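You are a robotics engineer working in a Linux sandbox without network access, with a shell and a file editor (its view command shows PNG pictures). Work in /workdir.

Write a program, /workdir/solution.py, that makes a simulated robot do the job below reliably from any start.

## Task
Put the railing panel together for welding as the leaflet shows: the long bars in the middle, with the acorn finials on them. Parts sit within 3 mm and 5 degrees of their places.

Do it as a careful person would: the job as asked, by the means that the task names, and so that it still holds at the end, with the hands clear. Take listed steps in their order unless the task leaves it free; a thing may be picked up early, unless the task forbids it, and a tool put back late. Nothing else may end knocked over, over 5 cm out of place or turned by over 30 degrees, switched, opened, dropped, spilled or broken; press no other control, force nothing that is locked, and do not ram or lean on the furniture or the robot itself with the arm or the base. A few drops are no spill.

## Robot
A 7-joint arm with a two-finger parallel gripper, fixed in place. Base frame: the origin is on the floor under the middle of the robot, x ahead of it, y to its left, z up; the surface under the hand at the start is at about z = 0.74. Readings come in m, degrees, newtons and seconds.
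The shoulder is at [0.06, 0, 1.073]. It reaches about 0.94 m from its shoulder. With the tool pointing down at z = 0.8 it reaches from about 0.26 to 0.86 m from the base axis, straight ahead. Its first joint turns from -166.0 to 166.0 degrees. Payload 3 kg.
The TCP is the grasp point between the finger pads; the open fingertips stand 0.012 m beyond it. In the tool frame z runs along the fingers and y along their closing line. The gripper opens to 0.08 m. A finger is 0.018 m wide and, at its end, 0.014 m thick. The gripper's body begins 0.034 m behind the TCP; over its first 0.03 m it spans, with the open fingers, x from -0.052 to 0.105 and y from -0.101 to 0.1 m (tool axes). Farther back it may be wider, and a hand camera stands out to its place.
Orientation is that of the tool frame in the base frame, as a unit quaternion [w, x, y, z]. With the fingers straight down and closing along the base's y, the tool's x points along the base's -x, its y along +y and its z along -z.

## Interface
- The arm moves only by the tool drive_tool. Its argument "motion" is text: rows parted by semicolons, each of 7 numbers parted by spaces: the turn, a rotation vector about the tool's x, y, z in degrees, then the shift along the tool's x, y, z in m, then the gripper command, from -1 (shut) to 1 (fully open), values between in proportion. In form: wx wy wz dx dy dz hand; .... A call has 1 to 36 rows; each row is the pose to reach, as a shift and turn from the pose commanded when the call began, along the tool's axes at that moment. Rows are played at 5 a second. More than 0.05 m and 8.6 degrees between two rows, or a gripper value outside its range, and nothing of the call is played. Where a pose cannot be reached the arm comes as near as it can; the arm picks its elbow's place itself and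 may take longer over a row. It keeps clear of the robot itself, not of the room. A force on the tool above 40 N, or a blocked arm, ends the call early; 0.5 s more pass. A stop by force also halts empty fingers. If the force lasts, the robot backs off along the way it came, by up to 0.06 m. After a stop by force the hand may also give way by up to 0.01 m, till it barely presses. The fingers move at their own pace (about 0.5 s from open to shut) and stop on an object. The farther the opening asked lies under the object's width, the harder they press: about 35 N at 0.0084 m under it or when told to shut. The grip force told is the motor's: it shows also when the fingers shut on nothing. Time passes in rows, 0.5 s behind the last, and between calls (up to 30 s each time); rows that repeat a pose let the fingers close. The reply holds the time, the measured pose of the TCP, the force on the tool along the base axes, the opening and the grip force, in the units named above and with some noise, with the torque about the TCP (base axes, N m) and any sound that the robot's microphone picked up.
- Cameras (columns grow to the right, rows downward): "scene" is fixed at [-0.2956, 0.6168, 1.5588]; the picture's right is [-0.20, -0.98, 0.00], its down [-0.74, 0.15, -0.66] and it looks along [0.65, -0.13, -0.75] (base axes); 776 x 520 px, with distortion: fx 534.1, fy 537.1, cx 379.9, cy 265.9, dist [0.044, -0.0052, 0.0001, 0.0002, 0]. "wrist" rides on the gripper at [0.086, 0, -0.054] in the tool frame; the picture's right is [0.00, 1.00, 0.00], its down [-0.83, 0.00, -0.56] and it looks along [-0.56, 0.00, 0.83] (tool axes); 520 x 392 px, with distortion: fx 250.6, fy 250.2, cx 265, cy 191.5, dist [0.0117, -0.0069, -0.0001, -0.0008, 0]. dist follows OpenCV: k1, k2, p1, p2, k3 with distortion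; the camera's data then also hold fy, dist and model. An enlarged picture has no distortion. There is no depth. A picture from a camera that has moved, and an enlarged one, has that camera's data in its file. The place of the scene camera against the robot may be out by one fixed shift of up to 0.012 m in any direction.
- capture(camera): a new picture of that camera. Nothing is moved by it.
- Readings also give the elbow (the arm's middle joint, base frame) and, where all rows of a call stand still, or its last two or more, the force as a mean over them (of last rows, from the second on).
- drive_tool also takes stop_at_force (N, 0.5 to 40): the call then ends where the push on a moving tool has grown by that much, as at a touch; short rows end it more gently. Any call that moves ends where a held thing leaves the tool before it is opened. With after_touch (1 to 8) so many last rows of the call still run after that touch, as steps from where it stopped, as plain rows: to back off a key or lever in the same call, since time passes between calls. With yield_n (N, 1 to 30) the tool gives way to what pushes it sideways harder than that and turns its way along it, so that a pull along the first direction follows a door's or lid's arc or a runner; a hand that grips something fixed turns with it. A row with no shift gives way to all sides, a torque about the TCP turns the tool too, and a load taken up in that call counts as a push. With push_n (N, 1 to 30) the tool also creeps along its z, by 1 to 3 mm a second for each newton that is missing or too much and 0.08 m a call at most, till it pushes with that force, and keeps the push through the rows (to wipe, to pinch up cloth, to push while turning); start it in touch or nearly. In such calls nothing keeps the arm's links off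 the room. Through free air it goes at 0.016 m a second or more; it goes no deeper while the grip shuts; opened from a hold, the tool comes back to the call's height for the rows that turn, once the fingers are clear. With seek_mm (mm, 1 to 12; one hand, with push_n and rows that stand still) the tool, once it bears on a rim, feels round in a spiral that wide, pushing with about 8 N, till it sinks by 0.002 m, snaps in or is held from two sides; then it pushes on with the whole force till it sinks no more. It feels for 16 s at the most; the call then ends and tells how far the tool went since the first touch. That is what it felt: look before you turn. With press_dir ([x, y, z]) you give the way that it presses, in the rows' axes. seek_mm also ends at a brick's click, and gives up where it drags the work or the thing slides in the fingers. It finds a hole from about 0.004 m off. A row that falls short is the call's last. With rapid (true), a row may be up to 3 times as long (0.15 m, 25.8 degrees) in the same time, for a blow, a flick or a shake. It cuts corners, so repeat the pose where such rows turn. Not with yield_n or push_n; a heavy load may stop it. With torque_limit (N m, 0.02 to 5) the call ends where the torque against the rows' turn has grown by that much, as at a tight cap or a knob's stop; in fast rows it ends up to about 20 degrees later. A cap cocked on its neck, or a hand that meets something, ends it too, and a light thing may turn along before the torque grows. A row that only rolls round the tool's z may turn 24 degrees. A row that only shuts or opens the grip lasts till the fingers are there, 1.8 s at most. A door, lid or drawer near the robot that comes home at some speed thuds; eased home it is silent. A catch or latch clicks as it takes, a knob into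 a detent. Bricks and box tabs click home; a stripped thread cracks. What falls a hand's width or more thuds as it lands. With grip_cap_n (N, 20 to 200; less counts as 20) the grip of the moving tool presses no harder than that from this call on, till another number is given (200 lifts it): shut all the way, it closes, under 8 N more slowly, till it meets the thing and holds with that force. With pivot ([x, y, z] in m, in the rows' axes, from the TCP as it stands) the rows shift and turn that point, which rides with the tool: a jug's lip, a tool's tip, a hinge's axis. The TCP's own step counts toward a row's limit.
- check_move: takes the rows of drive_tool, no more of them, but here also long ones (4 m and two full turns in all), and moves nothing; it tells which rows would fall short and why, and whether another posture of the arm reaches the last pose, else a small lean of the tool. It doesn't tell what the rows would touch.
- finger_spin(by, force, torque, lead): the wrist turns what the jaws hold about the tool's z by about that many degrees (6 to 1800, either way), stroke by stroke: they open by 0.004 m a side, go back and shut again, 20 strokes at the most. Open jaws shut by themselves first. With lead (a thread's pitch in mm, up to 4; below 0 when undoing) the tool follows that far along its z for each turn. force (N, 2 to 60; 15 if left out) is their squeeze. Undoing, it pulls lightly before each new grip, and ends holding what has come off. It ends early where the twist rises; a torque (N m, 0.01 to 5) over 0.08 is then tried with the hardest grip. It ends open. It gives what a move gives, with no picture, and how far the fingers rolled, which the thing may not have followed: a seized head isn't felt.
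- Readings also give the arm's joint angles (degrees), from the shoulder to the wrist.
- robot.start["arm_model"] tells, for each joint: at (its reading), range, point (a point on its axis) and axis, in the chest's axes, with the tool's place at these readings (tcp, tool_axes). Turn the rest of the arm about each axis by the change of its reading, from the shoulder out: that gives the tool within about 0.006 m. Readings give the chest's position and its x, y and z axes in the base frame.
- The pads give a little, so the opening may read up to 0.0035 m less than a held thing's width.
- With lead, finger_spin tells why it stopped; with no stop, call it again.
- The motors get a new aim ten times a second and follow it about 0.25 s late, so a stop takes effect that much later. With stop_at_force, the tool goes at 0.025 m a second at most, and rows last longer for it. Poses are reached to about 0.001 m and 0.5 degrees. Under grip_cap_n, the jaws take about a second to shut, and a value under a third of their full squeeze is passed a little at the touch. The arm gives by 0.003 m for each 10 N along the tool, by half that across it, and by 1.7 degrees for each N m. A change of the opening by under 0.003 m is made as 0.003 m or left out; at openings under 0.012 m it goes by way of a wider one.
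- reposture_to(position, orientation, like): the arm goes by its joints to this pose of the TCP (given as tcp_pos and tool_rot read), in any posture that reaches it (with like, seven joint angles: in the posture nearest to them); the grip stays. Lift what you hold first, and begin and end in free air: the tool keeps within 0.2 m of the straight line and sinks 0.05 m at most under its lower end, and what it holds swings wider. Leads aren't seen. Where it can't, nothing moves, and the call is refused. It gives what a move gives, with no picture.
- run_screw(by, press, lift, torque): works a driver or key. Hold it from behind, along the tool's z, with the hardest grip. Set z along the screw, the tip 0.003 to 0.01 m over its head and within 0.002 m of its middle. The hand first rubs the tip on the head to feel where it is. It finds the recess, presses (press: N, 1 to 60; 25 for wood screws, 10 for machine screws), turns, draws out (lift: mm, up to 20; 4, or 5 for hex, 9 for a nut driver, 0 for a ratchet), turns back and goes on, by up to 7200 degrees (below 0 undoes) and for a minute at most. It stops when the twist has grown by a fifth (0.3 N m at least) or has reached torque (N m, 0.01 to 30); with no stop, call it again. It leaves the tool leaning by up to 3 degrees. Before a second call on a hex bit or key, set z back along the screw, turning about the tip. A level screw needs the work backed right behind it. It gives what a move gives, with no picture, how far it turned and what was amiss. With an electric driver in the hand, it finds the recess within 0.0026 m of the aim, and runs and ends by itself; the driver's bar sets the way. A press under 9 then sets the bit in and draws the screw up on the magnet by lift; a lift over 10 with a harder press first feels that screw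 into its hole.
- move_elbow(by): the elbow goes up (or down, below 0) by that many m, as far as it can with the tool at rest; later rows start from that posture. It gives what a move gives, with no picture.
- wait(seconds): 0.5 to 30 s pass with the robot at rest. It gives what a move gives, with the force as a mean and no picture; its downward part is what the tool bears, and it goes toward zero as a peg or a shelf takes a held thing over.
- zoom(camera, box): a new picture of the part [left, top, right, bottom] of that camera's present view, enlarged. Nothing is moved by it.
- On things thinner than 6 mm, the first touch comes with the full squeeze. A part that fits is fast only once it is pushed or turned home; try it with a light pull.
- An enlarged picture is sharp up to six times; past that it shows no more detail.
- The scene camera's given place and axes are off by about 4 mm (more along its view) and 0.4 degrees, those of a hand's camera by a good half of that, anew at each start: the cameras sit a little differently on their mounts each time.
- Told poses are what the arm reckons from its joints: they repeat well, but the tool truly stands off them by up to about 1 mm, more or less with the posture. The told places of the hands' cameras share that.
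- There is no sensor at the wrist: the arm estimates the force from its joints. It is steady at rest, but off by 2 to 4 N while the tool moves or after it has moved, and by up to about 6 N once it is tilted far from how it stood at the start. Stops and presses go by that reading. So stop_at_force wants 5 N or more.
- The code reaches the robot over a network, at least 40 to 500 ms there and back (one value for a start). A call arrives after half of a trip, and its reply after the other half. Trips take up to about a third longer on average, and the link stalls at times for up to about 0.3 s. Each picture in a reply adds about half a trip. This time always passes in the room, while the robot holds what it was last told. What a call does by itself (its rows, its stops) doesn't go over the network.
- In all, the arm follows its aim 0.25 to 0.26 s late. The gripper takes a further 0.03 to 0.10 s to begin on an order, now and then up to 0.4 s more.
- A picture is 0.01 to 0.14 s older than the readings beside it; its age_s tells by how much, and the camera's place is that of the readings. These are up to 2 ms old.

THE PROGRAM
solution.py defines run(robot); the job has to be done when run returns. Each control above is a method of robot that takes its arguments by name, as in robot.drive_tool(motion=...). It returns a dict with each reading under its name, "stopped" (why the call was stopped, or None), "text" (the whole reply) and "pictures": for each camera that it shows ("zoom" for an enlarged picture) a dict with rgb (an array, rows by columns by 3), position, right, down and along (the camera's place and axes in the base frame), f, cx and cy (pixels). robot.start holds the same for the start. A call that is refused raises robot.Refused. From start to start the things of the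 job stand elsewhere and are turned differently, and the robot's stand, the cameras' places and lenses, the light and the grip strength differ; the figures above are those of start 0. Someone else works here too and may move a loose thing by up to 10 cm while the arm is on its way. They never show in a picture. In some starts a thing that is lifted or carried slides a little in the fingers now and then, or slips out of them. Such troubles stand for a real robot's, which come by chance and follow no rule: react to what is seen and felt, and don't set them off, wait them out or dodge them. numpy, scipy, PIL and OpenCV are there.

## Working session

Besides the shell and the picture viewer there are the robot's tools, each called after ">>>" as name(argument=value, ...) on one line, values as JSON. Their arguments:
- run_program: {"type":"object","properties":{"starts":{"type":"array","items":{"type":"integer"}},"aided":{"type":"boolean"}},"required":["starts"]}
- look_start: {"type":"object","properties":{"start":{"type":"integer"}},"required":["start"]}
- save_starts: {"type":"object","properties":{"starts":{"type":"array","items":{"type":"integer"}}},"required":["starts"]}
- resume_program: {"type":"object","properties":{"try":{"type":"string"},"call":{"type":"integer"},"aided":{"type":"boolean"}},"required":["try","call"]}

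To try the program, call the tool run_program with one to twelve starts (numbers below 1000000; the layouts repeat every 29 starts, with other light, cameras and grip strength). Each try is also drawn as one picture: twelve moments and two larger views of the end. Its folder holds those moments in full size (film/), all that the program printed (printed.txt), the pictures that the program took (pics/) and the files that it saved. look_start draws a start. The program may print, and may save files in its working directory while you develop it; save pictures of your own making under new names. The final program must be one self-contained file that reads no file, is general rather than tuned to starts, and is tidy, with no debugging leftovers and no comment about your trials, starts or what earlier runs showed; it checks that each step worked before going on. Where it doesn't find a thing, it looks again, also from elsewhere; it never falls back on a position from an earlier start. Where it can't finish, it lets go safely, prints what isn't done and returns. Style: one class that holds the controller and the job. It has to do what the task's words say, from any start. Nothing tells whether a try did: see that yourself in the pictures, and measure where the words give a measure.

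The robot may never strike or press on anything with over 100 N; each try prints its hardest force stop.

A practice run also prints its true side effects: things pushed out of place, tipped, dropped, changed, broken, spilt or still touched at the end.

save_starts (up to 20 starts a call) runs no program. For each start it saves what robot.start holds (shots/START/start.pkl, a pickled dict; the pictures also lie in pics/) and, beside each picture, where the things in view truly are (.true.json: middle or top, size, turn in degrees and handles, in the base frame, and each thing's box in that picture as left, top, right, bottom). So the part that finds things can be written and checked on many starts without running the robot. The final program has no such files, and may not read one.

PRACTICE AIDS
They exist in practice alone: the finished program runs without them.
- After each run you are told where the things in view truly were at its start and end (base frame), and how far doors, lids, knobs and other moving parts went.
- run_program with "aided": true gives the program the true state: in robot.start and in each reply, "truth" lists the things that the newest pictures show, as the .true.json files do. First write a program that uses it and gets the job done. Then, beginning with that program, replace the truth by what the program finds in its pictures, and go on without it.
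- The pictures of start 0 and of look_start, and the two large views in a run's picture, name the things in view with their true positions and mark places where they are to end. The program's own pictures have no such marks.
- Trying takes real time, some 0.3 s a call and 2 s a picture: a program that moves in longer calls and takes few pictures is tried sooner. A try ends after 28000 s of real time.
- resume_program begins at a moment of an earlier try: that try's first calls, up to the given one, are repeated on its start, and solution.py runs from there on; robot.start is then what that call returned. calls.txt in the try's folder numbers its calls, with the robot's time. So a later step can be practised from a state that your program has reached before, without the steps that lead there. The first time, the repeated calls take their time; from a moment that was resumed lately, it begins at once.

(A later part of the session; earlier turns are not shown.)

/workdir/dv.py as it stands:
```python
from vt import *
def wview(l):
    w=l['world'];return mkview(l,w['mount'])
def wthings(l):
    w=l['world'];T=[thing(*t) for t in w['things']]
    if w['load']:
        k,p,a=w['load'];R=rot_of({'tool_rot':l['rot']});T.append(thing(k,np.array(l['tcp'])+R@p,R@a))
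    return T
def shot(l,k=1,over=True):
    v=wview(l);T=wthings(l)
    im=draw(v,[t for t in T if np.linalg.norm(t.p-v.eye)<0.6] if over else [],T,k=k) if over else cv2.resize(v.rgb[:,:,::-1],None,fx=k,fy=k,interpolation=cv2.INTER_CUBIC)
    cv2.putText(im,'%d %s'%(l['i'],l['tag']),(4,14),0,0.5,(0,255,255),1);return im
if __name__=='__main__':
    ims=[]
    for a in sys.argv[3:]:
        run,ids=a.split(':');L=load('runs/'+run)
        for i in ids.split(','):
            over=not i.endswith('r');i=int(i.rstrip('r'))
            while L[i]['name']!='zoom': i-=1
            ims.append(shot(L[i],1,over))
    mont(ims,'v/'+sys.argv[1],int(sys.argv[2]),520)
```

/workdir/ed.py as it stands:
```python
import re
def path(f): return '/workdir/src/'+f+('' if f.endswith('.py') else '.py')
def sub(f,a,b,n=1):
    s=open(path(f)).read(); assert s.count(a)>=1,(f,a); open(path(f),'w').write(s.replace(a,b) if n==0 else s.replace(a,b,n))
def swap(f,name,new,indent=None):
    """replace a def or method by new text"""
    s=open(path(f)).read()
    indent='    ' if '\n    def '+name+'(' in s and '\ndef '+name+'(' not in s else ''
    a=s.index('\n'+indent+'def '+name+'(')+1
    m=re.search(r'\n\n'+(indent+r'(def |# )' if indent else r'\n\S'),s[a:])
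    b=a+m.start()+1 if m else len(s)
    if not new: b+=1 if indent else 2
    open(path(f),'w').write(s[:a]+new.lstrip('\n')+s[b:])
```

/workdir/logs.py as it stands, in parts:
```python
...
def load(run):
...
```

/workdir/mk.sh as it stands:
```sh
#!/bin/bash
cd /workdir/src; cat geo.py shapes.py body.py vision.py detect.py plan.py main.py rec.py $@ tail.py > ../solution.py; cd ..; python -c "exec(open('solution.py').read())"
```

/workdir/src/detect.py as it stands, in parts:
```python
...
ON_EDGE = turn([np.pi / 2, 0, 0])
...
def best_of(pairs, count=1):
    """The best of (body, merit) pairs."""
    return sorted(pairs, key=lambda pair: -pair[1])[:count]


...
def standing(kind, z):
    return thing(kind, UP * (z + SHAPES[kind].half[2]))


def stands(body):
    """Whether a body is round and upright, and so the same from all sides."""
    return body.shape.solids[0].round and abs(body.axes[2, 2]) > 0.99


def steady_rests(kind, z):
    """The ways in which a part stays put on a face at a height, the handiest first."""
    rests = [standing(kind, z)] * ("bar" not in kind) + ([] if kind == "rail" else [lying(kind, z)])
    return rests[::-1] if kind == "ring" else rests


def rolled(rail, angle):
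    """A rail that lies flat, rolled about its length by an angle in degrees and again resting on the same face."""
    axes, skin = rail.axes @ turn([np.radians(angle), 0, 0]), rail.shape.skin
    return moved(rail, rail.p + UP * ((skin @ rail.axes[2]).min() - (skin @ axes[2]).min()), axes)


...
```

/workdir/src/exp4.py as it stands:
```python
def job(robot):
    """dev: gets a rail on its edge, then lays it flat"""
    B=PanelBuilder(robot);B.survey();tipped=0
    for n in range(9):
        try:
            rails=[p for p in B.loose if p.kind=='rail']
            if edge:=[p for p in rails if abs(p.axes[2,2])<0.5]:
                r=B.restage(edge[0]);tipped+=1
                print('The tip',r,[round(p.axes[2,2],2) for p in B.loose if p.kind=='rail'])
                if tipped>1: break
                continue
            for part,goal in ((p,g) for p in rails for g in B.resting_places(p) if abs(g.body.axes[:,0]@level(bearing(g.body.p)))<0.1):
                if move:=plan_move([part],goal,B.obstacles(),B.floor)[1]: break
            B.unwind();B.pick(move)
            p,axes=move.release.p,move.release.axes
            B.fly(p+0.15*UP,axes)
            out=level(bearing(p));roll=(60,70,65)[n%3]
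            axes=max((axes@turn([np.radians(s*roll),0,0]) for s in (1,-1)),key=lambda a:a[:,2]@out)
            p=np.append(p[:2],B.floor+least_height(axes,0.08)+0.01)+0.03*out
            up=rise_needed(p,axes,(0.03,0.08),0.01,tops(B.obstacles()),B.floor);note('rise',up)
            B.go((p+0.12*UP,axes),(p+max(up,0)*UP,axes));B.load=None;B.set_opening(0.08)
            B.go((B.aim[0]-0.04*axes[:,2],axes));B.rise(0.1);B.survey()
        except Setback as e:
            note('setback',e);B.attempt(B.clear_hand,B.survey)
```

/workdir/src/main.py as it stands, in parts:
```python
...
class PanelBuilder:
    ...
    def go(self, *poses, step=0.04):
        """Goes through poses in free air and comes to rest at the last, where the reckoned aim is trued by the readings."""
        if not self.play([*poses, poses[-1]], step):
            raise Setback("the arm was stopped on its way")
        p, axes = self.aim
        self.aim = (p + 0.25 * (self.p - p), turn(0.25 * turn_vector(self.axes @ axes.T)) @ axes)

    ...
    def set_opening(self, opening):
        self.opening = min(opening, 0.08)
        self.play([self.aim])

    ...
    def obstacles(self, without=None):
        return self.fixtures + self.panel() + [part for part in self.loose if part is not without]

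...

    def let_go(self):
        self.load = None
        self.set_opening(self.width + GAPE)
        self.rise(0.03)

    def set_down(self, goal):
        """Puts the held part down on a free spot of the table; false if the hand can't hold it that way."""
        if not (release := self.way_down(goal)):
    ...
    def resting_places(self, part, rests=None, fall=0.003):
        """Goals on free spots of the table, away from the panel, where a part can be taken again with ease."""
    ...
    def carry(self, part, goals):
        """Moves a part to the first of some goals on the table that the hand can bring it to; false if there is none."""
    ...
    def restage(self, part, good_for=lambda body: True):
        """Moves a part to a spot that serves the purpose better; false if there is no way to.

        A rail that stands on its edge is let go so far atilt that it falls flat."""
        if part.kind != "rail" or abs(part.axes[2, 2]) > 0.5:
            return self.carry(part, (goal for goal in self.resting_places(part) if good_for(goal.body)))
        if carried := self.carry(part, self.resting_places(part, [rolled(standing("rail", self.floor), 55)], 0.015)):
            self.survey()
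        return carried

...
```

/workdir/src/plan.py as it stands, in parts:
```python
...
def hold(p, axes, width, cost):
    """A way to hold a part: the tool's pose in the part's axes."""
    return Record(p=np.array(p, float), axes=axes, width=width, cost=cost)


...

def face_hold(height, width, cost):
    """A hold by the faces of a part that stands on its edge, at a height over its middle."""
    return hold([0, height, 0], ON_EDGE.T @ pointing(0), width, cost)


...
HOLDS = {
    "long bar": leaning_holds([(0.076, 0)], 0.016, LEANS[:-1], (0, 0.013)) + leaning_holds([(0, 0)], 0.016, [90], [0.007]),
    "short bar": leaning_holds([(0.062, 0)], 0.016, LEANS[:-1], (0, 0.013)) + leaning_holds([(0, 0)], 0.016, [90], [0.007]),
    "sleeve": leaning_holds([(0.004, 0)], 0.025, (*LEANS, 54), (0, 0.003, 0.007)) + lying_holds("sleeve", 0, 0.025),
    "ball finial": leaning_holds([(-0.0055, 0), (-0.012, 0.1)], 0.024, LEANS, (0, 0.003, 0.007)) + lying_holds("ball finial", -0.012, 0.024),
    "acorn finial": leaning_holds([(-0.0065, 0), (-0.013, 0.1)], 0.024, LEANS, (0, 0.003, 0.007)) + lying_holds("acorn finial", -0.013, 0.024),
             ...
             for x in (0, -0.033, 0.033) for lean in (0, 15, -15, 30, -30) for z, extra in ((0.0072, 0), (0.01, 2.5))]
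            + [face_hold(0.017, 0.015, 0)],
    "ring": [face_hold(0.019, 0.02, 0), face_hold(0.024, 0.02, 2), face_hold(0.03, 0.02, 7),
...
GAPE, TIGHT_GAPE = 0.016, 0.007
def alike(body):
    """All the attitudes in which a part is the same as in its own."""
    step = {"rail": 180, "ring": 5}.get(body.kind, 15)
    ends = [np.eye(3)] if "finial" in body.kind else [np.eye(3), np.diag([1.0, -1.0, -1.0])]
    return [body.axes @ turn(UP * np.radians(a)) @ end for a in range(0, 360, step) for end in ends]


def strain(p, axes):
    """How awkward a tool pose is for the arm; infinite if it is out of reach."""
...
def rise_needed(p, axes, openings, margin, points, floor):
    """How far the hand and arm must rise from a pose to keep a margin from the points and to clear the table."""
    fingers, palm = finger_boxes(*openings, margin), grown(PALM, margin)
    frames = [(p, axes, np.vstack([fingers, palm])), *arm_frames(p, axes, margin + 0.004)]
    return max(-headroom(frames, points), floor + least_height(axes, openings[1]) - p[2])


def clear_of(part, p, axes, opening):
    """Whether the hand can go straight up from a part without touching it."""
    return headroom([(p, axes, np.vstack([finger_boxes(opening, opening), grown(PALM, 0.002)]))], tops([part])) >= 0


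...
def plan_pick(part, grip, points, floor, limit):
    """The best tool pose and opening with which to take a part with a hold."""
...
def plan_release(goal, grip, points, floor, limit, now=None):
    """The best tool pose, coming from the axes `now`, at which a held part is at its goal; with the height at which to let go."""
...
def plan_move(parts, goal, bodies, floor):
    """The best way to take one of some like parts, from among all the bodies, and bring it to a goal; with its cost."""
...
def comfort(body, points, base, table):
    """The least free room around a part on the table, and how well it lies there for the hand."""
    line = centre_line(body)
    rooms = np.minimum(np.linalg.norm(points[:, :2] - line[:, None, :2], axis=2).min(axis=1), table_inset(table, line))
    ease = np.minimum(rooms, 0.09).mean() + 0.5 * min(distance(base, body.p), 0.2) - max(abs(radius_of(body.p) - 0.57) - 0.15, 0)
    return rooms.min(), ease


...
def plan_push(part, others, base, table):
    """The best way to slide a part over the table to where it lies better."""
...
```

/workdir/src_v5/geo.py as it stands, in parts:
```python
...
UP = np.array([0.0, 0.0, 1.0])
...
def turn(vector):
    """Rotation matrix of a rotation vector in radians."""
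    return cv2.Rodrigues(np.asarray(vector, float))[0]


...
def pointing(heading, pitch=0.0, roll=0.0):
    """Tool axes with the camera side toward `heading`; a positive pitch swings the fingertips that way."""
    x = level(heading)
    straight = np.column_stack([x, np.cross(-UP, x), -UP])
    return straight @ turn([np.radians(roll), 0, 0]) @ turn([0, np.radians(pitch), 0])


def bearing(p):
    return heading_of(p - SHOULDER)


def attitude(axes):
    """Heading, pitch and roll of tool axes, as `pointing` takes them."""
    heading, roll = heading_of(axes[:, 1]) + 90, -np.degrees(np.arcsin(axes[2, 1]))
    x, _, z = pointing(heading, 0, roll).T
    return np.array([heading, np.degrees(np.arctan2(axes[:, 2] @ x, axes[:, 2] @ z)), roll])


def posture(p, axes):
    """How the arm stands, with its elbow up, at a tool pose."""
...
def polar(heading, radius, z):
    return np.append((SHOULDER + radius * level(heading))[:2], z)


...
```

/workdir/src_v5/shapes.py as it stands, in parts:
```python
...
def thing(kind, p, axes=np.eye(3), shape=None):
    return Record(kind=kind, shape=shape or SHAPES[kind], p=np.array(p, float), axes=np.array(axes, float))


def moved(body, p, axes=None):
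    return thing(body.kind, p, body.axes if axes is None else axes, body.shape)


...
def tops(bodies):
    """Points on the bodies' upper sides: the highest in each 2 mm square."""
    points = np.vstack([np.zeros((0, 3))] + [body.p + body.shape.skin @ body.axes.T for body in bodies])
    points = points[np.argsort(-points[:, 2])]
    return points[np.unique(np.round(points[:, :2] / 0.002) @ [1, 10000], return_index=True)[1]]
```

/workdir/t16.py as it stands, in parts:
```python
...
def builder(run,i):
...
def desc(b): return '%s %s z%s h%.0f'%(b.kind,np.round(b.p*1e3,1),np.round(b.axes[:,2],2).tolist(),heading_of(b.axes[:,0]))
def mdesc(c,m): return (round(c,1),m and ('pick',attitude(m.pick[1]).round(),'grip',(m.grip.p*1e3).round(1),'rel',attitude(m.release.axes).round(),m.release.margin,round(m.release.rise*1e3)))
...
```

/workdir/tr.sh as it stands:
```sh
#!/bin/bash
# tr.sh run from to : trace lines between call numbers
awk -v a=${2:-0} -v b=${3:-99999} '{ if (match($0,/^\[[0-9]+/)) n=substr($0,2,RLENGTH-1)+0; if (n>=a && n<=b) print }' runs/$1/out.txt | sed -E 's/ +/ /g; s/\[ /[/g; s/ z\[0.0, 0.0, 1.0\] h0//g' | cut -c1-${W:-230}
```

>>> run_program(starts=[11,13])

```text
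start 11: the program ran to its end; ended at 270 s after 118 calls; force stops 0; side effects: none; picture: runs/014_start11/film.png
truly, at the start (base frame, m): railing base middle [0.535, -0.057, 0.758], turned -90.0 degrees; short round bar middle [0.485, 0.305, 0.82], turned -90.0 degrees; spacer sleeve middle [0.744, 0.1, 0.752], turned -139.0 degrees; ball finial middle [0.607, 0.269, 0.763], turned -90.0 degrees; long round bar middle [0.635, 0.305, 0.834], turned -90.0 degrees; spacer sleeve middle [0.572, 0.158, 0.752], turned 94.0 degrees; acorn finial middle [0.722, -0.021, 0.764], turned -122.0 degrees; long round bar middle [0.535, 0.305, 0.834], turned -90.0 degrees; spacer sleeve middle [0.36, -0.043, 0.752], turned -15.0 degrees; acorn finial middle [0.649, 0.065, 0.764], turned -40.0 degrees; short round bar middle [0.585, 0.305, 0.82], turned -90.0 degrees; spacer sleeve middle [0.421, -0.024, 0.752], turned 164.0 degrees; ball finial middle [0.707, 0.186, 0.763], turned 160.0 degrees; drilled rail middle [0.557, -0.296, 0.747], turned -3.0 degrees; drilled rail middle [0.478, -0.4, 0.747], turned -177.0 degrees; tube ring middle [0.36, -0.487, 0.764], turned 119.0 degrees
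truly, at the end (base frame, m): railing base middle [0.535, -0.057, 0.758], turned -90.0 degrees; short round bar middle [0.485, 0.305, 0.82], turned -90.0 degrees; spacer sleeve middle [0.744, 0.1, 0.752], turned -139.0 degrees; ball finial middle [0.607, 0.269, 0.763], turned -90.0 degrees; long round bar middle [0.635, 0.305, 0.834], turned -90.0 degrees; long round bar middle [0.535, 0.305, 0.834], turned -90.0 degrees; short round bar middle [0.585, 0.305, 0.82], turned -90.0 degrees; ball finial middle [0.707, 0.186, 0.763], turned 160.0 degrees; drilled rail middle [0.449, 0.25, 0.755], turned -41.0 degrees; drilled rail middle [0.478, -0.4, 0.747], turned -177.0 degrees; tube ring middle [0.36, -0.487, 0.764], turned 119.0 degrees
The tip False [np.float64(1.0), np.float64(0.0)]
The tip False [np.float64(1.0), np.float64(0.0)]

start 13: the program ran to its end; ended at 260 s after 124 calls; force stops 0; side effects: none; picture: runs/014_start13/film.png
truly, at the start (base frame, m): railing base middle [0.284, -0.351, 0.758], turned 49.0 degrees; short round bar middle [0.559, -0.057, 0.82], turned -135.0 degrees; spacer sleeve middle [0.409, -0.132, 0.752], turned 84.0 degrees; ball finial middle [0.622, -0.351, 0.763], turned 138.0 degrees; long round bar middle [0.665, -0.163, 0.834], turned -135.0 degrees; spacer sleeve middle [0.313, -0.138, 0.752], turned -146.0 degrees; acorn finial middle [0.741, -0.114, 0.764], turned -18.0 degrees; long round bar middle [0.594, -0.092, 0.834], turned -135.0 degrees; spacer sleeve middle [0.14, -0.283, 0.752], turned -63.0 degrees; acorn finial middle [0.575, -0.185, 0.764], turned 146.0 degrees; short round bar middle [0.629, -0.127, 0.82], turned -135.0 degrees; spacer sleeve middle [0.588, -0.001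, 0.752], turned -4.0 degrees; ball finial middle [0.503, -0.232, 0.763], turned 111.0 degrees; drilled rail middle [0.42, -0.477, 0.747], turned -108.0 degrees; drilled rail middle [0.114, -0.565, 0.747], turned -44.0 degrees; tube ring middle [0.155, -0.738, 0.764], turned 178.0 degrees
truly, at the end (base frame, m): railing base middle [0.284, -0.351, 0.758], turned 49.0 degrees; short round bar middle [0.559, -0.057, 0.82], turned -135.0 degrees; spacer sleeve middle [0.409, -0.132, 0.752], turned 84.0 degrees; ball finial middle [0.622, -0.351, 0.763], turned 138.0 degrees; long round bar middle [0.665, -0.163, 0.834], turned -135.0 degrees; spacer sleeve middle [0.313, -0.138, 0.752], turned -146.0 degrees; acorn finial middle [0.741, -0.114, 0.764], turned -18.0 degrees; long round bar middle [0.594, -0.092, 0.834], turned -135.0 degrees; spacer sleeve middle [0.14, -0.283, 0.752], turned -63.0 degrees; acorn finial middle [0.575, -0.185, 0.764], turned 146.0 degrees; short round bar middle [0.629, -0.127, 0.82], turned -135.0 degrees; spacer sleeve middle [0.588, -0.001, 0.752], turned -4.0 degrees; ball finial middle [0.503, -0.232, 0.763], turned 111.0 degrees; drilled rail middle [0.44, -0.517, 0.755], turned 32.0 degrees; drilled rail middle [0.114, -0.565, 0.747], turned -44.0 degrees; tube ring middle [0.155, -0.738, 0.764], turned 178.0 degrees
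The tip False [np.float64(1.0), np.float64(0.0)]
The tip False [np.float64(1.0), np.float64(0.0)]
```

```bash
cd /workdir && cat > t42.py <<'E'
from t16 import *
for run in ('014_start11','014_start13'):
    L=load('runs/'+run);i=max(j for j,l in enumerate(L) if 'world' in l)
    print([l for l in open('runs/'+run+'/out.txt') if 'lying' in l][-1])
    B=builder(run,i);rails=[p for p in B.loose if p.kind=='rail'];print([desc(r) for r in rails])
    if len(rails)<2:
        p,h={'014_start11':([.449,.25,.755],-41),'014_start13':([.44,-.517,.755],32)}[run];B.loose.append(thing('rail',p,turn(UP*np.radians(h))@ON_EDGE))
    part=B.loose[-1] if len(rails)<2 else [p for p in rails if abs(p.axes[2,2])<.5][0]
    print('pick',plan_pick(part,HOLDS['rail'][-1],tops(B.obstacles(without=part)),B.floor,60))
    for goal in B.resting_places(part,[rolled(standing('rail',B.floor),55)],0.015):
        print(desc(goal.body),plan_release(goal,HOLDS['rail'][-1],tops(B.obstacles(without=part)),B.floor,60)[0])
E
python t42.py
```

```text
[118 270s] lying rail rail [448.  249.7 755. ] z[0.67, 0.74, 0.0] h138 [0.38, 0.28, 0.26, 0.26, 0.4, 0.27, 0.27, 0.29, 0.29, 0.27, 0.31, 0.29, 0.39, 0.31, 0.31]

['rail [ 477.9 -400.2  747.5] z[0.0, 0.0, 1.0] h3']
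pick (inf, None)
rail [428.6 240.3 756.6] z[0.69, 0.45, 0.57] h123 inf
rail [428.6 240.3 756.6] z[-0.69, -0.45, 0.57] h-57 inf
rail [549.8 427.3 756.6] z[0.06, 0.82, 0.57] h176 inf
rail [391.6 289.3 756.6] z[0.82, -0.06, 0.57] h86 inf
rail [391.6 289.3 756.6] z[-0.82, 0.06, 0.57] h-94 inf
rail [549.8 427.3 756.6] z[-0.06, -0.82, 0.57] h-4 10.935536001732924
rail [455.3 396.7 756.6] z[0.58, -0.58, 0.57] h45 11.266849162618545
rail [455.3 396.7 756.6] z[-0.58, 0.58, 0.57] h-135 inf
[124 260s] lying rail rail [ 439.6 -517.1  754.9] z[0.52, -0.85, 0.0] h31 [0.4, 0.31, 0.26, 0.27, 0.67]

['rail [ 112.7 -564.9  747.4] z[0.0, 0.0, 1.0] h136']
pick (np.float64(8.295755861543615), (array([ 0.44, -0.52,  0.77]), array([[-0.85, -0.53,  0.06],
       [-0.53,  0.84, -0.1 ],
       [ 0.  , -0.12, -0.99]]), 0.031))
rail [ 428.3 -498.7  756.5] z[0.49, -0.66, 0.57] h36 inf
rail [ 428.3 -498.7  756.5] z[-0.49, 0.66, 0.57] h-144 inf
rail [ 297.5 -637.2  756.5] z[0.75, -0.34, 0.57] h65 inf
rail [ 692.5 -249.8  756.5] z[0.33, -0.75, 0.57] h23 inf
rail [ 692.5 -249.8  756.5] z[-0.33, 0.75, 0.57] h-157 inf
rail [ 297.5 -637.2  756.5] z[-0.75, 0.34, 0.57] h-115 inf
```

```bash
cd /workdir && cat >> t42.py <<'E'
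        g=HOLDS['rail'][-1];pts=tops(B.obstacles(without=part))
        for ax in alike(goal.body):
            p,a=goal.body.p+ax@g.p,ax@g.axes
            if a[2,2]<-.5: arm=posture(p,a);print('     ',attitude(a).round(),'strain %.1f'%strain(p,a),'st %.2f tw %.0f sp %.0f b %.0f'%(arm.stretch,arm.twist,arm.spin,arm.bend),'rise %.3f'%rise_needed(p,a,(.015,.031),.003,pts,B.floor),clear_of(goal.body,p,a,.031))
E
python t42.py | tail -20
```

```text
       [-0.53,  0.84, -0.1 ],
       [ 0.  , -0.12, -0.99]]), 0.031))
rail [ 428.3 -498.7  756.5] z[0.49, -0.66, 0.57] h36 inf
      [ 36.  -0. -35.] strain inf st 0.57 tw 180 sp -45 b 0 rise 0.003 True
      [216.   0.  35.] strain inf st 0.57 tw 180 sp 135 b 0 rise 0.003 True
rail [ 428.3 -498.7  756.5] z[-0.49, 0.66, 0.57] h-144 inf
      [216.  -0. -35.] strain 8.1 st 0.68 tw 0 sp -45 b 89 rise 0.091 True
      [36.  0. 35.] strain 8.6 st 0.68 tw 0 sp 135 b 89 rise 0.091 True
rail [ 297.5 -637.2  756.5] z[0.75, -0.34, 0.57] h65 inf
      [ 65.   0. -35.] strain 9.4 st 0.57 tw 74 sp 15 b 25 rise 0.044 True
      [245.  -0.  35.] strain inf st 0.57 tw 74 sp -165 b 25 rise 0.044 True
rail [ 692.5 -249.8  756.5] z[0.33, -0.75, 0.57] h23 inf
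      [ 23.  -0. -35.] strain inf st 0.57 tw 74 sp -105 b 25 rise 0.177 True
      [203.   0.  35.] strain 9.4 st 0.57 tw 74 sp 75 b 25 rise 0.177 True
rail [ 692.5 -249.8  756.5] z[-0.33, 0.75, 0.57] h-157 inf
      [203.  -0. -35.] strain 9.4 st 0.70 tw 21 sp -13 b 89 rise 0.047 True
      [23.  0. 35.] strain inf st 0.70 tw 21 sp 167 b 89 rise 0.047 True
rail [ 297.5 -637.2  756.5] z[-0.75, 0.34, 0.57] h-115 inf
      [245.   0. -35.] strain 9.4 st 0.70 tw 21 sp -77 b 89 rise 0.096 True
      [65.  0. 35.] strain 9.4 st 0.70 tw 21 sp 103 b 89 rise 0.096 True
```

```bash
cd /workdir && cat > e3.py <<'E'
from ed import *
sub('plan','''def face_hold(height, width, cost):
    """A hold by the faces of a part that stands on its edge, at a height over its middle."""
    return hold([0, height, 0], ON_EDGE.T @ pointing(0), width, cost)
''','''def face_hold(height, width, cost, along=0.0, lean=0):
    """A hold by the faces of a part that stands on its edge, at a height over its middle."""
    return hold([along, height, 0], ON_EDGE.T @ pointing(0, lean), width, cost)
''')
sub('plan','''            + [face_hold(0.017, 0.015, 0)],''','''            + [face_hold(0.017, 0.015, abs(lean) / 10 + abs(x) / 0.01, x, lean) for x in (0, -0.033, 0.033) for lean in (0, 20, -20)],''')
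swap('main','resting_places','''    def resting_places(self, part, rests=None, fall=0.003, choice=1):
        """Goals on free spots of the table where a part can be taken again with ease; so many for each way it can rest."""
        points = tops(self.obstacles(without=part))
        spots = [polar(bearing(self.base.p) + a, r, 0) for a in range(-80, 81, 4) for r in np.arange(0.44, 0.7, 0.03)]
        for rest in rests or steady_rests(part.kind, self.floor):
            for heading in (90, 270, 135, 45, 225, 315, 0, 180)[:1 if stands(rest) else 8]:
                rated = []
                for spot in spots:
                    body = moved(rest, rest.p + spot, turn(UP * np.radians(bearing(spot) + heading)) @ rest.axes)
                    room, ease = comfort(body, points, self.base, self.table)
                    if room > 0.045:
                        rated.append((body, ease - 0.1 * np.linalg.norm(body.p - part.p)))
                for body, _ in best_of(rated, choice):
                    yield Record(body=body, fall=fall, care=1000)
''')
sub('main','''55)], 0.015))''','''55)], 0.015, 30))''')
E
python e3.py; cat > t42.py <<'E'
from t16 import *
for run in ('014_start11','014_start13'):
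    L=load('runs/'+run);i=max(j for j,l in enumerate(L) if 'world' in l)
    B=builder(run,i)
    p,h={'014_start11':([.449,.25,.755],-41),'014_start13':([.44,-.517,.755],32)}[run];B.loose.append(thing('rail',p,turn(UP*np.radians(h))@ON_EDGE))
    part=B.loose[-1];t=time.time()
    for n,goal in enumerate(B.resting_places(part,[rolled(standing('rail',B.floor),55)],0.015,30)):
        c,m=plan_move([part],goal,B.obstacles(),B.floor)
        if m: print(n,desc(goal.body),mdesc(c,m));break
    print(n,time.time()-t)
    r=plan_push(part,B.obstacles(without=part),B.base,B.table);print('   push',r and (r.p*1e3,attitude(r.axes),r.shift*1e3,r.opening,r.squeeze))
E
python t42.py
```

```text
10 rail [485.6 491.3 756.6] z[-0.06, 0.82, 0.57] h-176 (np.float64(30.3), ('pick', array([-41.,  20.,  -0.]), 'grip', array([-33.,  17.,   0.]), 'rel', array([184.,  20., -35.]), 0.003, 10))
10 1.7694799900054932
   push (array([533.9 , 176.19, 763.  ]), array([-41.,   0.,  -0.]), array([-8.92, 17.9 ,  0.  ]), np.float64(0.022000000000000068), 0.0)
4 rail [ 481.7 -494.7  756.5] z[0.53, -0.62, 0.57] h40 (np.float64(28.6), ('pick', array([32., 20., -0.]), 'grip', array([-33.,  17.,   0.]), 'rel', array([220.,  20.,  35.]), 0.012, 10))
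4 0.6039378643035889
   push (array([ 376.4 , -556.74,  763.  ]), array([212.,   0.,  -0.]), array([ 4.5 , 19.49,  0.  ]), np.float64(0.022000000000000124), 0.0)
```

```bash
cd /workdir && cat > e4.py <<'E'
from ed import *
sub('main','''        if carried := self.carry(part, self.resting_places(part, [rolled(standing("rail", self.floor), 55)], 0.015, 30)):
''','''        goals = self.resting_places(part, [rolled(standing("rail", self.floor), 55)], 0.015, 25)
        if carried := self.carry(part, sorted(goals, key=lambda goal: plan_move([part], goal, self.obstacles(), self.floor)[0])[:1]):
''')
E
python e4.py; sed -i 's/if tipped>1: break/if tipped>2: break/; s/for n in range(9)/for n in range(7)/' src/exp4.py; ./mk.sh exp4.py
```

```text
(no output)
```

>>> run_program(starts=[11,13])

```text
start 11: the program ran to its end; ended at 791 s after 332 calls; force stops 0; side effects: none; picture: runs/015_start11/film.png
truly, at the start (base frame, m): railing base middle [0.535, -0.057, 0.758], turned -90.0 degrees; short round bar middle [0.485, 0.305, 0.82], turned -90.0 degrees; spacer sleeve middle [0.744, 0.1, 0.752], turned -139.0 degrees; ball finial middle [0.607, 0.269, 0.763], turned -90.0 degrees; long round bar middle [0.635, 0.305, 0.834], turned -90.0 degrees; spacer sleeve middle [0.572, 0.158, 0.752], turned 94.0 degrees; acorn finial middle [0.722, -0.021, 0.764], turned -122.0 degrees; long round bar middle [0.535, 0.305, 0.834], turned -90.0 degrees; spacer sleeve middle [0.36, -0.043, 0.752], turned -15.0 degrees; acorn finial middle [0.649, 0.065, 0.764], turned -40.0 degrees; short round bar middle [0.585, 0.305, 0.82], turned -90.0 degrees; spacer sleeve middle [0.421, -0.024, 0.752], turned 164.0 degrees; ball finial middle [0.707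, 0.186, 0.763], turned 160.0 degrees; drilled rail middle [0.557, -0.296, 0.747], turned -3.0 degrees; drilled rail middle [0.478, -0.4, 0.747], turned -177.0 degrees; tube ring middle [0.36, -0.487, 0.764], turned 119.0 degrees
truly, at the end (base frame, m): railing base middle [0.535, -0.057, 0.758], turned -90.0 degrees; short round bar middle [0.485, 0.305, 0.82], turned -90.0 degrees; spacer sleeve middle [0.744, 0.1, 0.752], turned -139.0 degrees; ball finial middle [0.607, 0.269, 0.763], turned -90.0 degrees; long round bar middle [0.635, 0.305, 0.834], turned -90.0 degrees; spacer sleeve middle [0.572, 0.158, 0.752], turned 94.0 degrees; acorn finial middle [0.722, -0.021, 0.764], turned -122.0 degrees; long round bar middle [0.535, 0.305, 0.834], turned -90.0 degrees; spacer sleeve middle [0.36, -0.043, 0.752], turned -15.0 degrees; acorn finial middle [0.649, 0.065, 0.764], turned -40.0 degrees; short round bar middle [0.585, 0.305, 0.82], turned -90.0 degrees; spacer sleeve middle [0.421, -0.024, 0.752], turned 164.0 degrees; ball finial middle [0.707, 0.186, 0.763], turned 160.0 degrees; drilled rail middle [0.43, 0.24, 0.747], turned -57.0 degrees; drilled rail middle [0.478, -0.4, 0.747], turned -177.0 degrees; tube ring middle [0.36, -0.487, 0.764], turned 119.0 degrees
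The tip True [np.float64(1.0), np.float64(0.0)]
The tip True [np.float64(1.0), np.float64(1.0)]

start 13: the program ran to its end; ended at 611 s after 280 calls; force stops 0; side effects: none; picture: runs/015_start13/film.png
truly, at the start (base frame, m): railing base middle [0.284, -0.351, 0.758], turned 49.0 degrees; short round bar middle [0.559, -0.057, 0.82], turned -135.0 degrees; spacer sleeve middle [0.409, -0.132, 0.752], turned 84.0 degrees; ball finial middle [0.622, -0.351, 0.763], turned 138.0 degrees; long round bar middle [0.665, -0.163, 0.834], turned -135.0 degrees; spacer sleeve middle [0.313, -0.138, 0.752], turned -146.0 degrees; acorn finial middle [0.741, -0.114, 0.764], turned -18.0 degrees; long round bar middle [0.594, -0.092, 0.834], turned -135.0 degrees; spacer sleeve middle [0.14, -0.283, 0.752], turned -63.0 degrees; acorn finial middle [0.575, -0.185, 0.764], turned 146.0 degrees; short round bar middle [0.629, -0.127, 0.82], turned -135.0 degrees; spacer sleeve middle [0.588, -0.001, 0.752], turned -4.0 degrees; ball finial middle [0.503, -0.232, 0.763], turned 111.0 degrees; drilled rail middle [0.42, -0.477, 0.747], turned -108.0 degrees; drilled rail middle [0.114, -0.565, 0.747], turned -44.0 degrees; tube ring middle [0.155, -0.738, 0.764], turned 178.0 degrees
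truly, at the end (base frame, m): railing base middle [0.284, -0.351, 0.758], turned 49.0 degrees; short round bar middle [0.559, -0.057, 0.82], turned -135.0 degrees; spacer sleeve middle [0.409, -0.132, 0.752], turned 84.0 degrees; ball finial middle [0.622, -0.351, 0.763], turned 138.0 degrees; long round bar middle [0.665, -0.163, 0.834], turned -135.0 degrees; spacer sleeve middle [0.313, -0.138, 0.752], turned -146.0 degrees; acorn finial middle [0.741, -0.114, 0.764], turned -18.0 degrees; long round bar middle [0.594, -0.092, 0.834], turned -135.0 degrees; spacer sleeve middle [0.14, -0.283, 0.752], turned -63.0 degrees; acorn finial middle [0.575, -0.185, 0.764], turned 146.0 degrees; short round bar middle [0.629, -0.127, 0.82], turned -135.0 degrees; spacer sleeve middle [0.588, -0.001, 0.752], turned -4.0 degrees; ball finial middle [0.503, -0.232, 0.763], turned 111.0 degrees; drilled rail middle [0.45, -0.527, 0.747], turned 45.0 degrees; drilled rail middle [0.445, -0.411, 0.747], turned 37.0 degrees; tube ring middle [0.155, -0.738, 0.764], turned 178.0 degrees
AttributeError: 'NoneType' object has no attribute 'part'
```

```bash
cd /workdir && W=170 ./tr.sh 015_start11 80 400 | grep -v "study\|^ [a-z]" | head -50;  W=170 ./tr.sh 015_start13 80 400 | grep "lying\|pick\|set down\|etback"
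```

```text
[83 174s] survey cpu 34 missing {} ['leaflet', 'tray', 'rack'] base [534.6 -57.4 739.6] z[0.0, 0.0, 1.0] h90
[83 174s] pick rail [556.8 -295.9 747.5] z[0.0, 0.0, 1.0] h177 att [177.2 15. -0. ] grip [0. 0. 10.] rel [123.1 15. -0. ] 0.003 0
[88 185s] setback the rail is not where it was
[115 252s] lying rail rail [472.5 -310.1 747.5] z[0.0, 0.0, 1.0] h176 [0.79, 0.78, 0.78, 0.26, 0.37]
[115 252s] survey cpu 46 missing {} ['leaflet', 'tray', 'rack'] base [534.6 -57.4 740.1] z[0.0, 0.0, 1.0] h90
[115 252s] pick rail [472.5 -310.1 747.5] z[0.0, 0.0, 1.0] h176 att [176.3 15. -0. ] grip [0. 0. 10.] rel [123.1 15. -0. ] 0.003 0
[121 269s] feel True [0.5 -0.1 0.2] [-1.8, 0.1, 1.3]
[123 272s] gripped 0.0298 [0.69, 0.69, 0.73, 0.73]
[124 278s] rise -0.010000000000000009
[125 281s] STOP None [4.2, -9.4, 29.2, 155.1, 163.8, 32.4, -58.7] [-2.6, -0.5, -5.7]
[125 281s] setback the arm was stopped on its way
[126 282s] set down rail [428.6 240.3 747.5] z[0.0, 0.0, 1.0] h123
[129 288s] load [0.3 -0.6 0.5] [0.1 -0.4 -0.1] True 0.64
[132 295s] feel True [0.6 0. 0.7] [-1.0, -2.0, -2.0]
[148 327s] survey cpu 61 missing {} ['leaflet', 'tray', 'rack'] base [535. -57.4 739.9] z[0.0, 0.0, 1.0] h90
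[148 327s] withdraw [31.2, 16.9, 55.4, 105.2, -37.1, 73.4, -65.7]
[150 345s] pick rail [428.6 240.3 747.5] z[0.0, 0.0, 1.0] h123 att [-56.9 -15. -0. ] grip [33. 0. 10.] rel [-56.9 -15. -0. ] 0.012 0
[156 356s] feel True [0.2 -0.7 0.8] [-0.8, 0.4, -3.0]
[158 358s] gripped 0.0298 [0.84, 0.84, 0.82, 0.82]
[159 360s] rise -0.010000000000000009
[160 364s] STOP None [-65.4, -39.7, 103.3, 157.7, 163.9, 59.4, -208.6] [-2.5, -0.9, -3.7]
[160 364s] setback the arm was stopped on its way
[161 366s] set down rail [428.5 240.4 747.5] z[0.0, 0.0, 1.0] h123
[165 373s] load [-1.2 -0.1 0.3] [-0.1 -0.3 -0.2] True 0.81
[168 380s] feel True [0.5 0.2 0.5] [-1.1, -1.8, -2.0]
[170 383s] withdraw [-100.2, -30.7, 131.2, 139.8, 67.8, 40.9, -149.0]
[189 424s] survey cpu 76 missing {} ['leaflet', 'tray', 'rack'] base [534.4 -57.4 740.2] z[0.0, 0.0, 1.0] h90
[189 424s] pick rail [428.5 240.4 747.5] z[0.0, 0.0, 1.0] h123 att [-56.9 -15. -0. ] grip [33. 0. 10.] rel [-56.9 -15. -0. ] 0.012 0
[195 450s] feel True [0.5 -0.3 0.1] [-2.0, -0.2, -0.1]
[197 452s] gripped 0.0298 [0.83, 0.83, 0.8, 0.8]
[198 454s] rise -0.010000000000000009
[202 467s] withdraw [-43.3, -51.2, 82.4, 165.1, 147.9, 55.8, -188.0]
[223 517s] lying rail rail [445.5 244.1 755. ] z[0.82, 0.57, 0.0] h124 [0.39, 0.34, 0.33, 0.44, 0.44, 0.23, 0.23, 0.26, 0.26, 0.23, 0.23, 0.38, 0.39, 0.23, 0.24]
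[223 517s] survey cpu 99 missing {} ['leaflet', 'tray', 'rack'] base [534.6 -57.4 739.8] z[0.0, 0.0, 1.0] h90
[223 517s] pick rail [445.5 244.1 755. ] z[0.82, 0.57, 0.0] h124 att [-55.6 -20. 0. ] grip [33. 17. 0.] rel [0.1 -20. -35. ] 0.012 0.01
[229 547s] feel True [-0.1 0.6 -0.6] [-1.5, 0.3, -0.6]
[231 549s] gripped 0.015 [0.59, 0.6, 0.76, 0.75]
[231 549s] set down rail [476.4 418. 756.6] z[0.0, -0.82, 0.57] h0
[234 556s] load [0. -0.1 -0.1] [-0.3 0.2 -0.1] True 0.87
[237 561s] feel True [-0.1 0.2 0.1] [-0.1, -0.6, -0.9]
[260 616s] lying rail rail [471. 409.1 755. ] z[0.01, -1.0, 0.0] h0 [0.37, 0.28, 0.25, 0.47, 0.48, 0.3, 0.34, 0.31, 0.31, 0.32, 0.31, 0.32, 0.32, 0.29, 0.29]
[260 616s] survey cpu 124 missing {} ['leaflet', 'tray', 'rack'] base [534.4 -57.5 740. ] z[0.0, 0.0, 1.0] h90
The tip True [np.float64(1.0), np.float64(0.0)]
[260 616s] pick rail [471. 409.1 755. ] z[0.01, -1.0, 0.0] h0 att [0.3 -0. -0. ] grip [-33. 17. 0.] rel [0.1 0. -35. ] 0.012 0.003
[266 640s] feel True [-0.4 -0.3 -0. ] [-2.0, -0.5, -1.3]
[268 643s] gripped 0.015 [0.47, 0.47, 0.89, 0.89]
[268 643s] set down rail [540.1 481.6 756.6] z[0.0, -0.82, 0.57] h0
[271 647s] load [-2.7 -0.4 0.7] [-0.1 0.5 -0. ] True 0.73
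[274 652s] feel True [0.2 -0.6 -0.2] [-2.4, -0.6, -1.6]
[294 698s] lying rail rail [544.9 489.6 747.5] z[0.0, 0.0, 1.0] h1 [0.9, 0.83, 0.83, 0.34, 0.42]
[85 165s] pick rail [418.9 -477.3 747.4] z[0.0, 0.0, 1.0] h71 att [71.5 0. -0. ] grip [0. 0. 7.2] rel [216.5 0. -0. ] 0.006 0
[123 261s] lying rail rail [449.7 -527.4 747.4] z[0.0, 0.0, 1.0] h45 [0.92, 0.95, 0.95, 0.39, 0.39]
[123 261s] pick rail [112.9 -564.8 747.4] z[0.0, 0.0, 1.0] h136 att [135.8 0. -0. ] grip [0. 0. 7.2] rel [216.4 0. -0. ] 0.012 0
[133 286s] setback the arm was stopped on its way
[134 287s] set down rail [392.5 -450.6 747.4] z[0.0, 0.0, 1.0] h36
[161 334s] pick rail [392.5 -450.6 747.4] z[0.0, 0.0, 1.0] h36 att [216.4 0. -0. ] grip [0. 0. 7.2] rel [216.4 0. -0. ] 0.012 0
[172 372s] setback the arm was stopped on its way
[173 373s] set down rail [392.5 -450.6 747.4] z[0.0, 0.0, 1.0] h36
[201 431s] pick rail [392.5 -450.6 747.4] z[0.0, 0.0, 1.0] h36 att [216.4 0. -0. ] grip [0. 0. 7.2] rel [216.4 0. -0. ] 0.012 0
[211 456s] setback the arm was stopped on its way
[212 457s] set down rail [392.6 -450.6 747.4] z[0.0, 0.0, 1.0] h36
[235 494s] pick rail [392.6 -450.6 747.4] z[0.0, 0.0, 1.0] h36 att [216.4 0. -0. ] grip [0. 0. 7.2] rel [216.5 0. -0. ] 0.012 0
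[245 529s] setback the arm was stopped on its way
[246 531s] set down rail [392.7 -450.4 747.4] z[0.0, 0.0, 1.0] h36
 B.unwind();B.pick(move)
 hook(P,'pick',before=lambda s,m:(S.shares.clear(),note('pick',desc(m.part),'att',attitude(m.pick[1]),'grip',m.grip.p*1e3,'rel',attitude(m.release.axes),m.release.margin,
```

```bash
cd /workdir && cat > e5.py <<'E'
from ed import *
swap('main','let_go','''    def let_go(self):
        """Opens the fingers and draws them off: upward, or along themselves where one of them is under the part."""
        self.load = None
        self.set_opening(self.width + GAPE)
        away = UP if abs(self.axes[2, 1]) < 0.3 else -self.axes[:, 2]
        self.go((self.aim[0] + 0.03 * away, self.aim[1]), step=0.012)
''')
E
python e5.py; ./mk.sh
```

```text
(no output)
```

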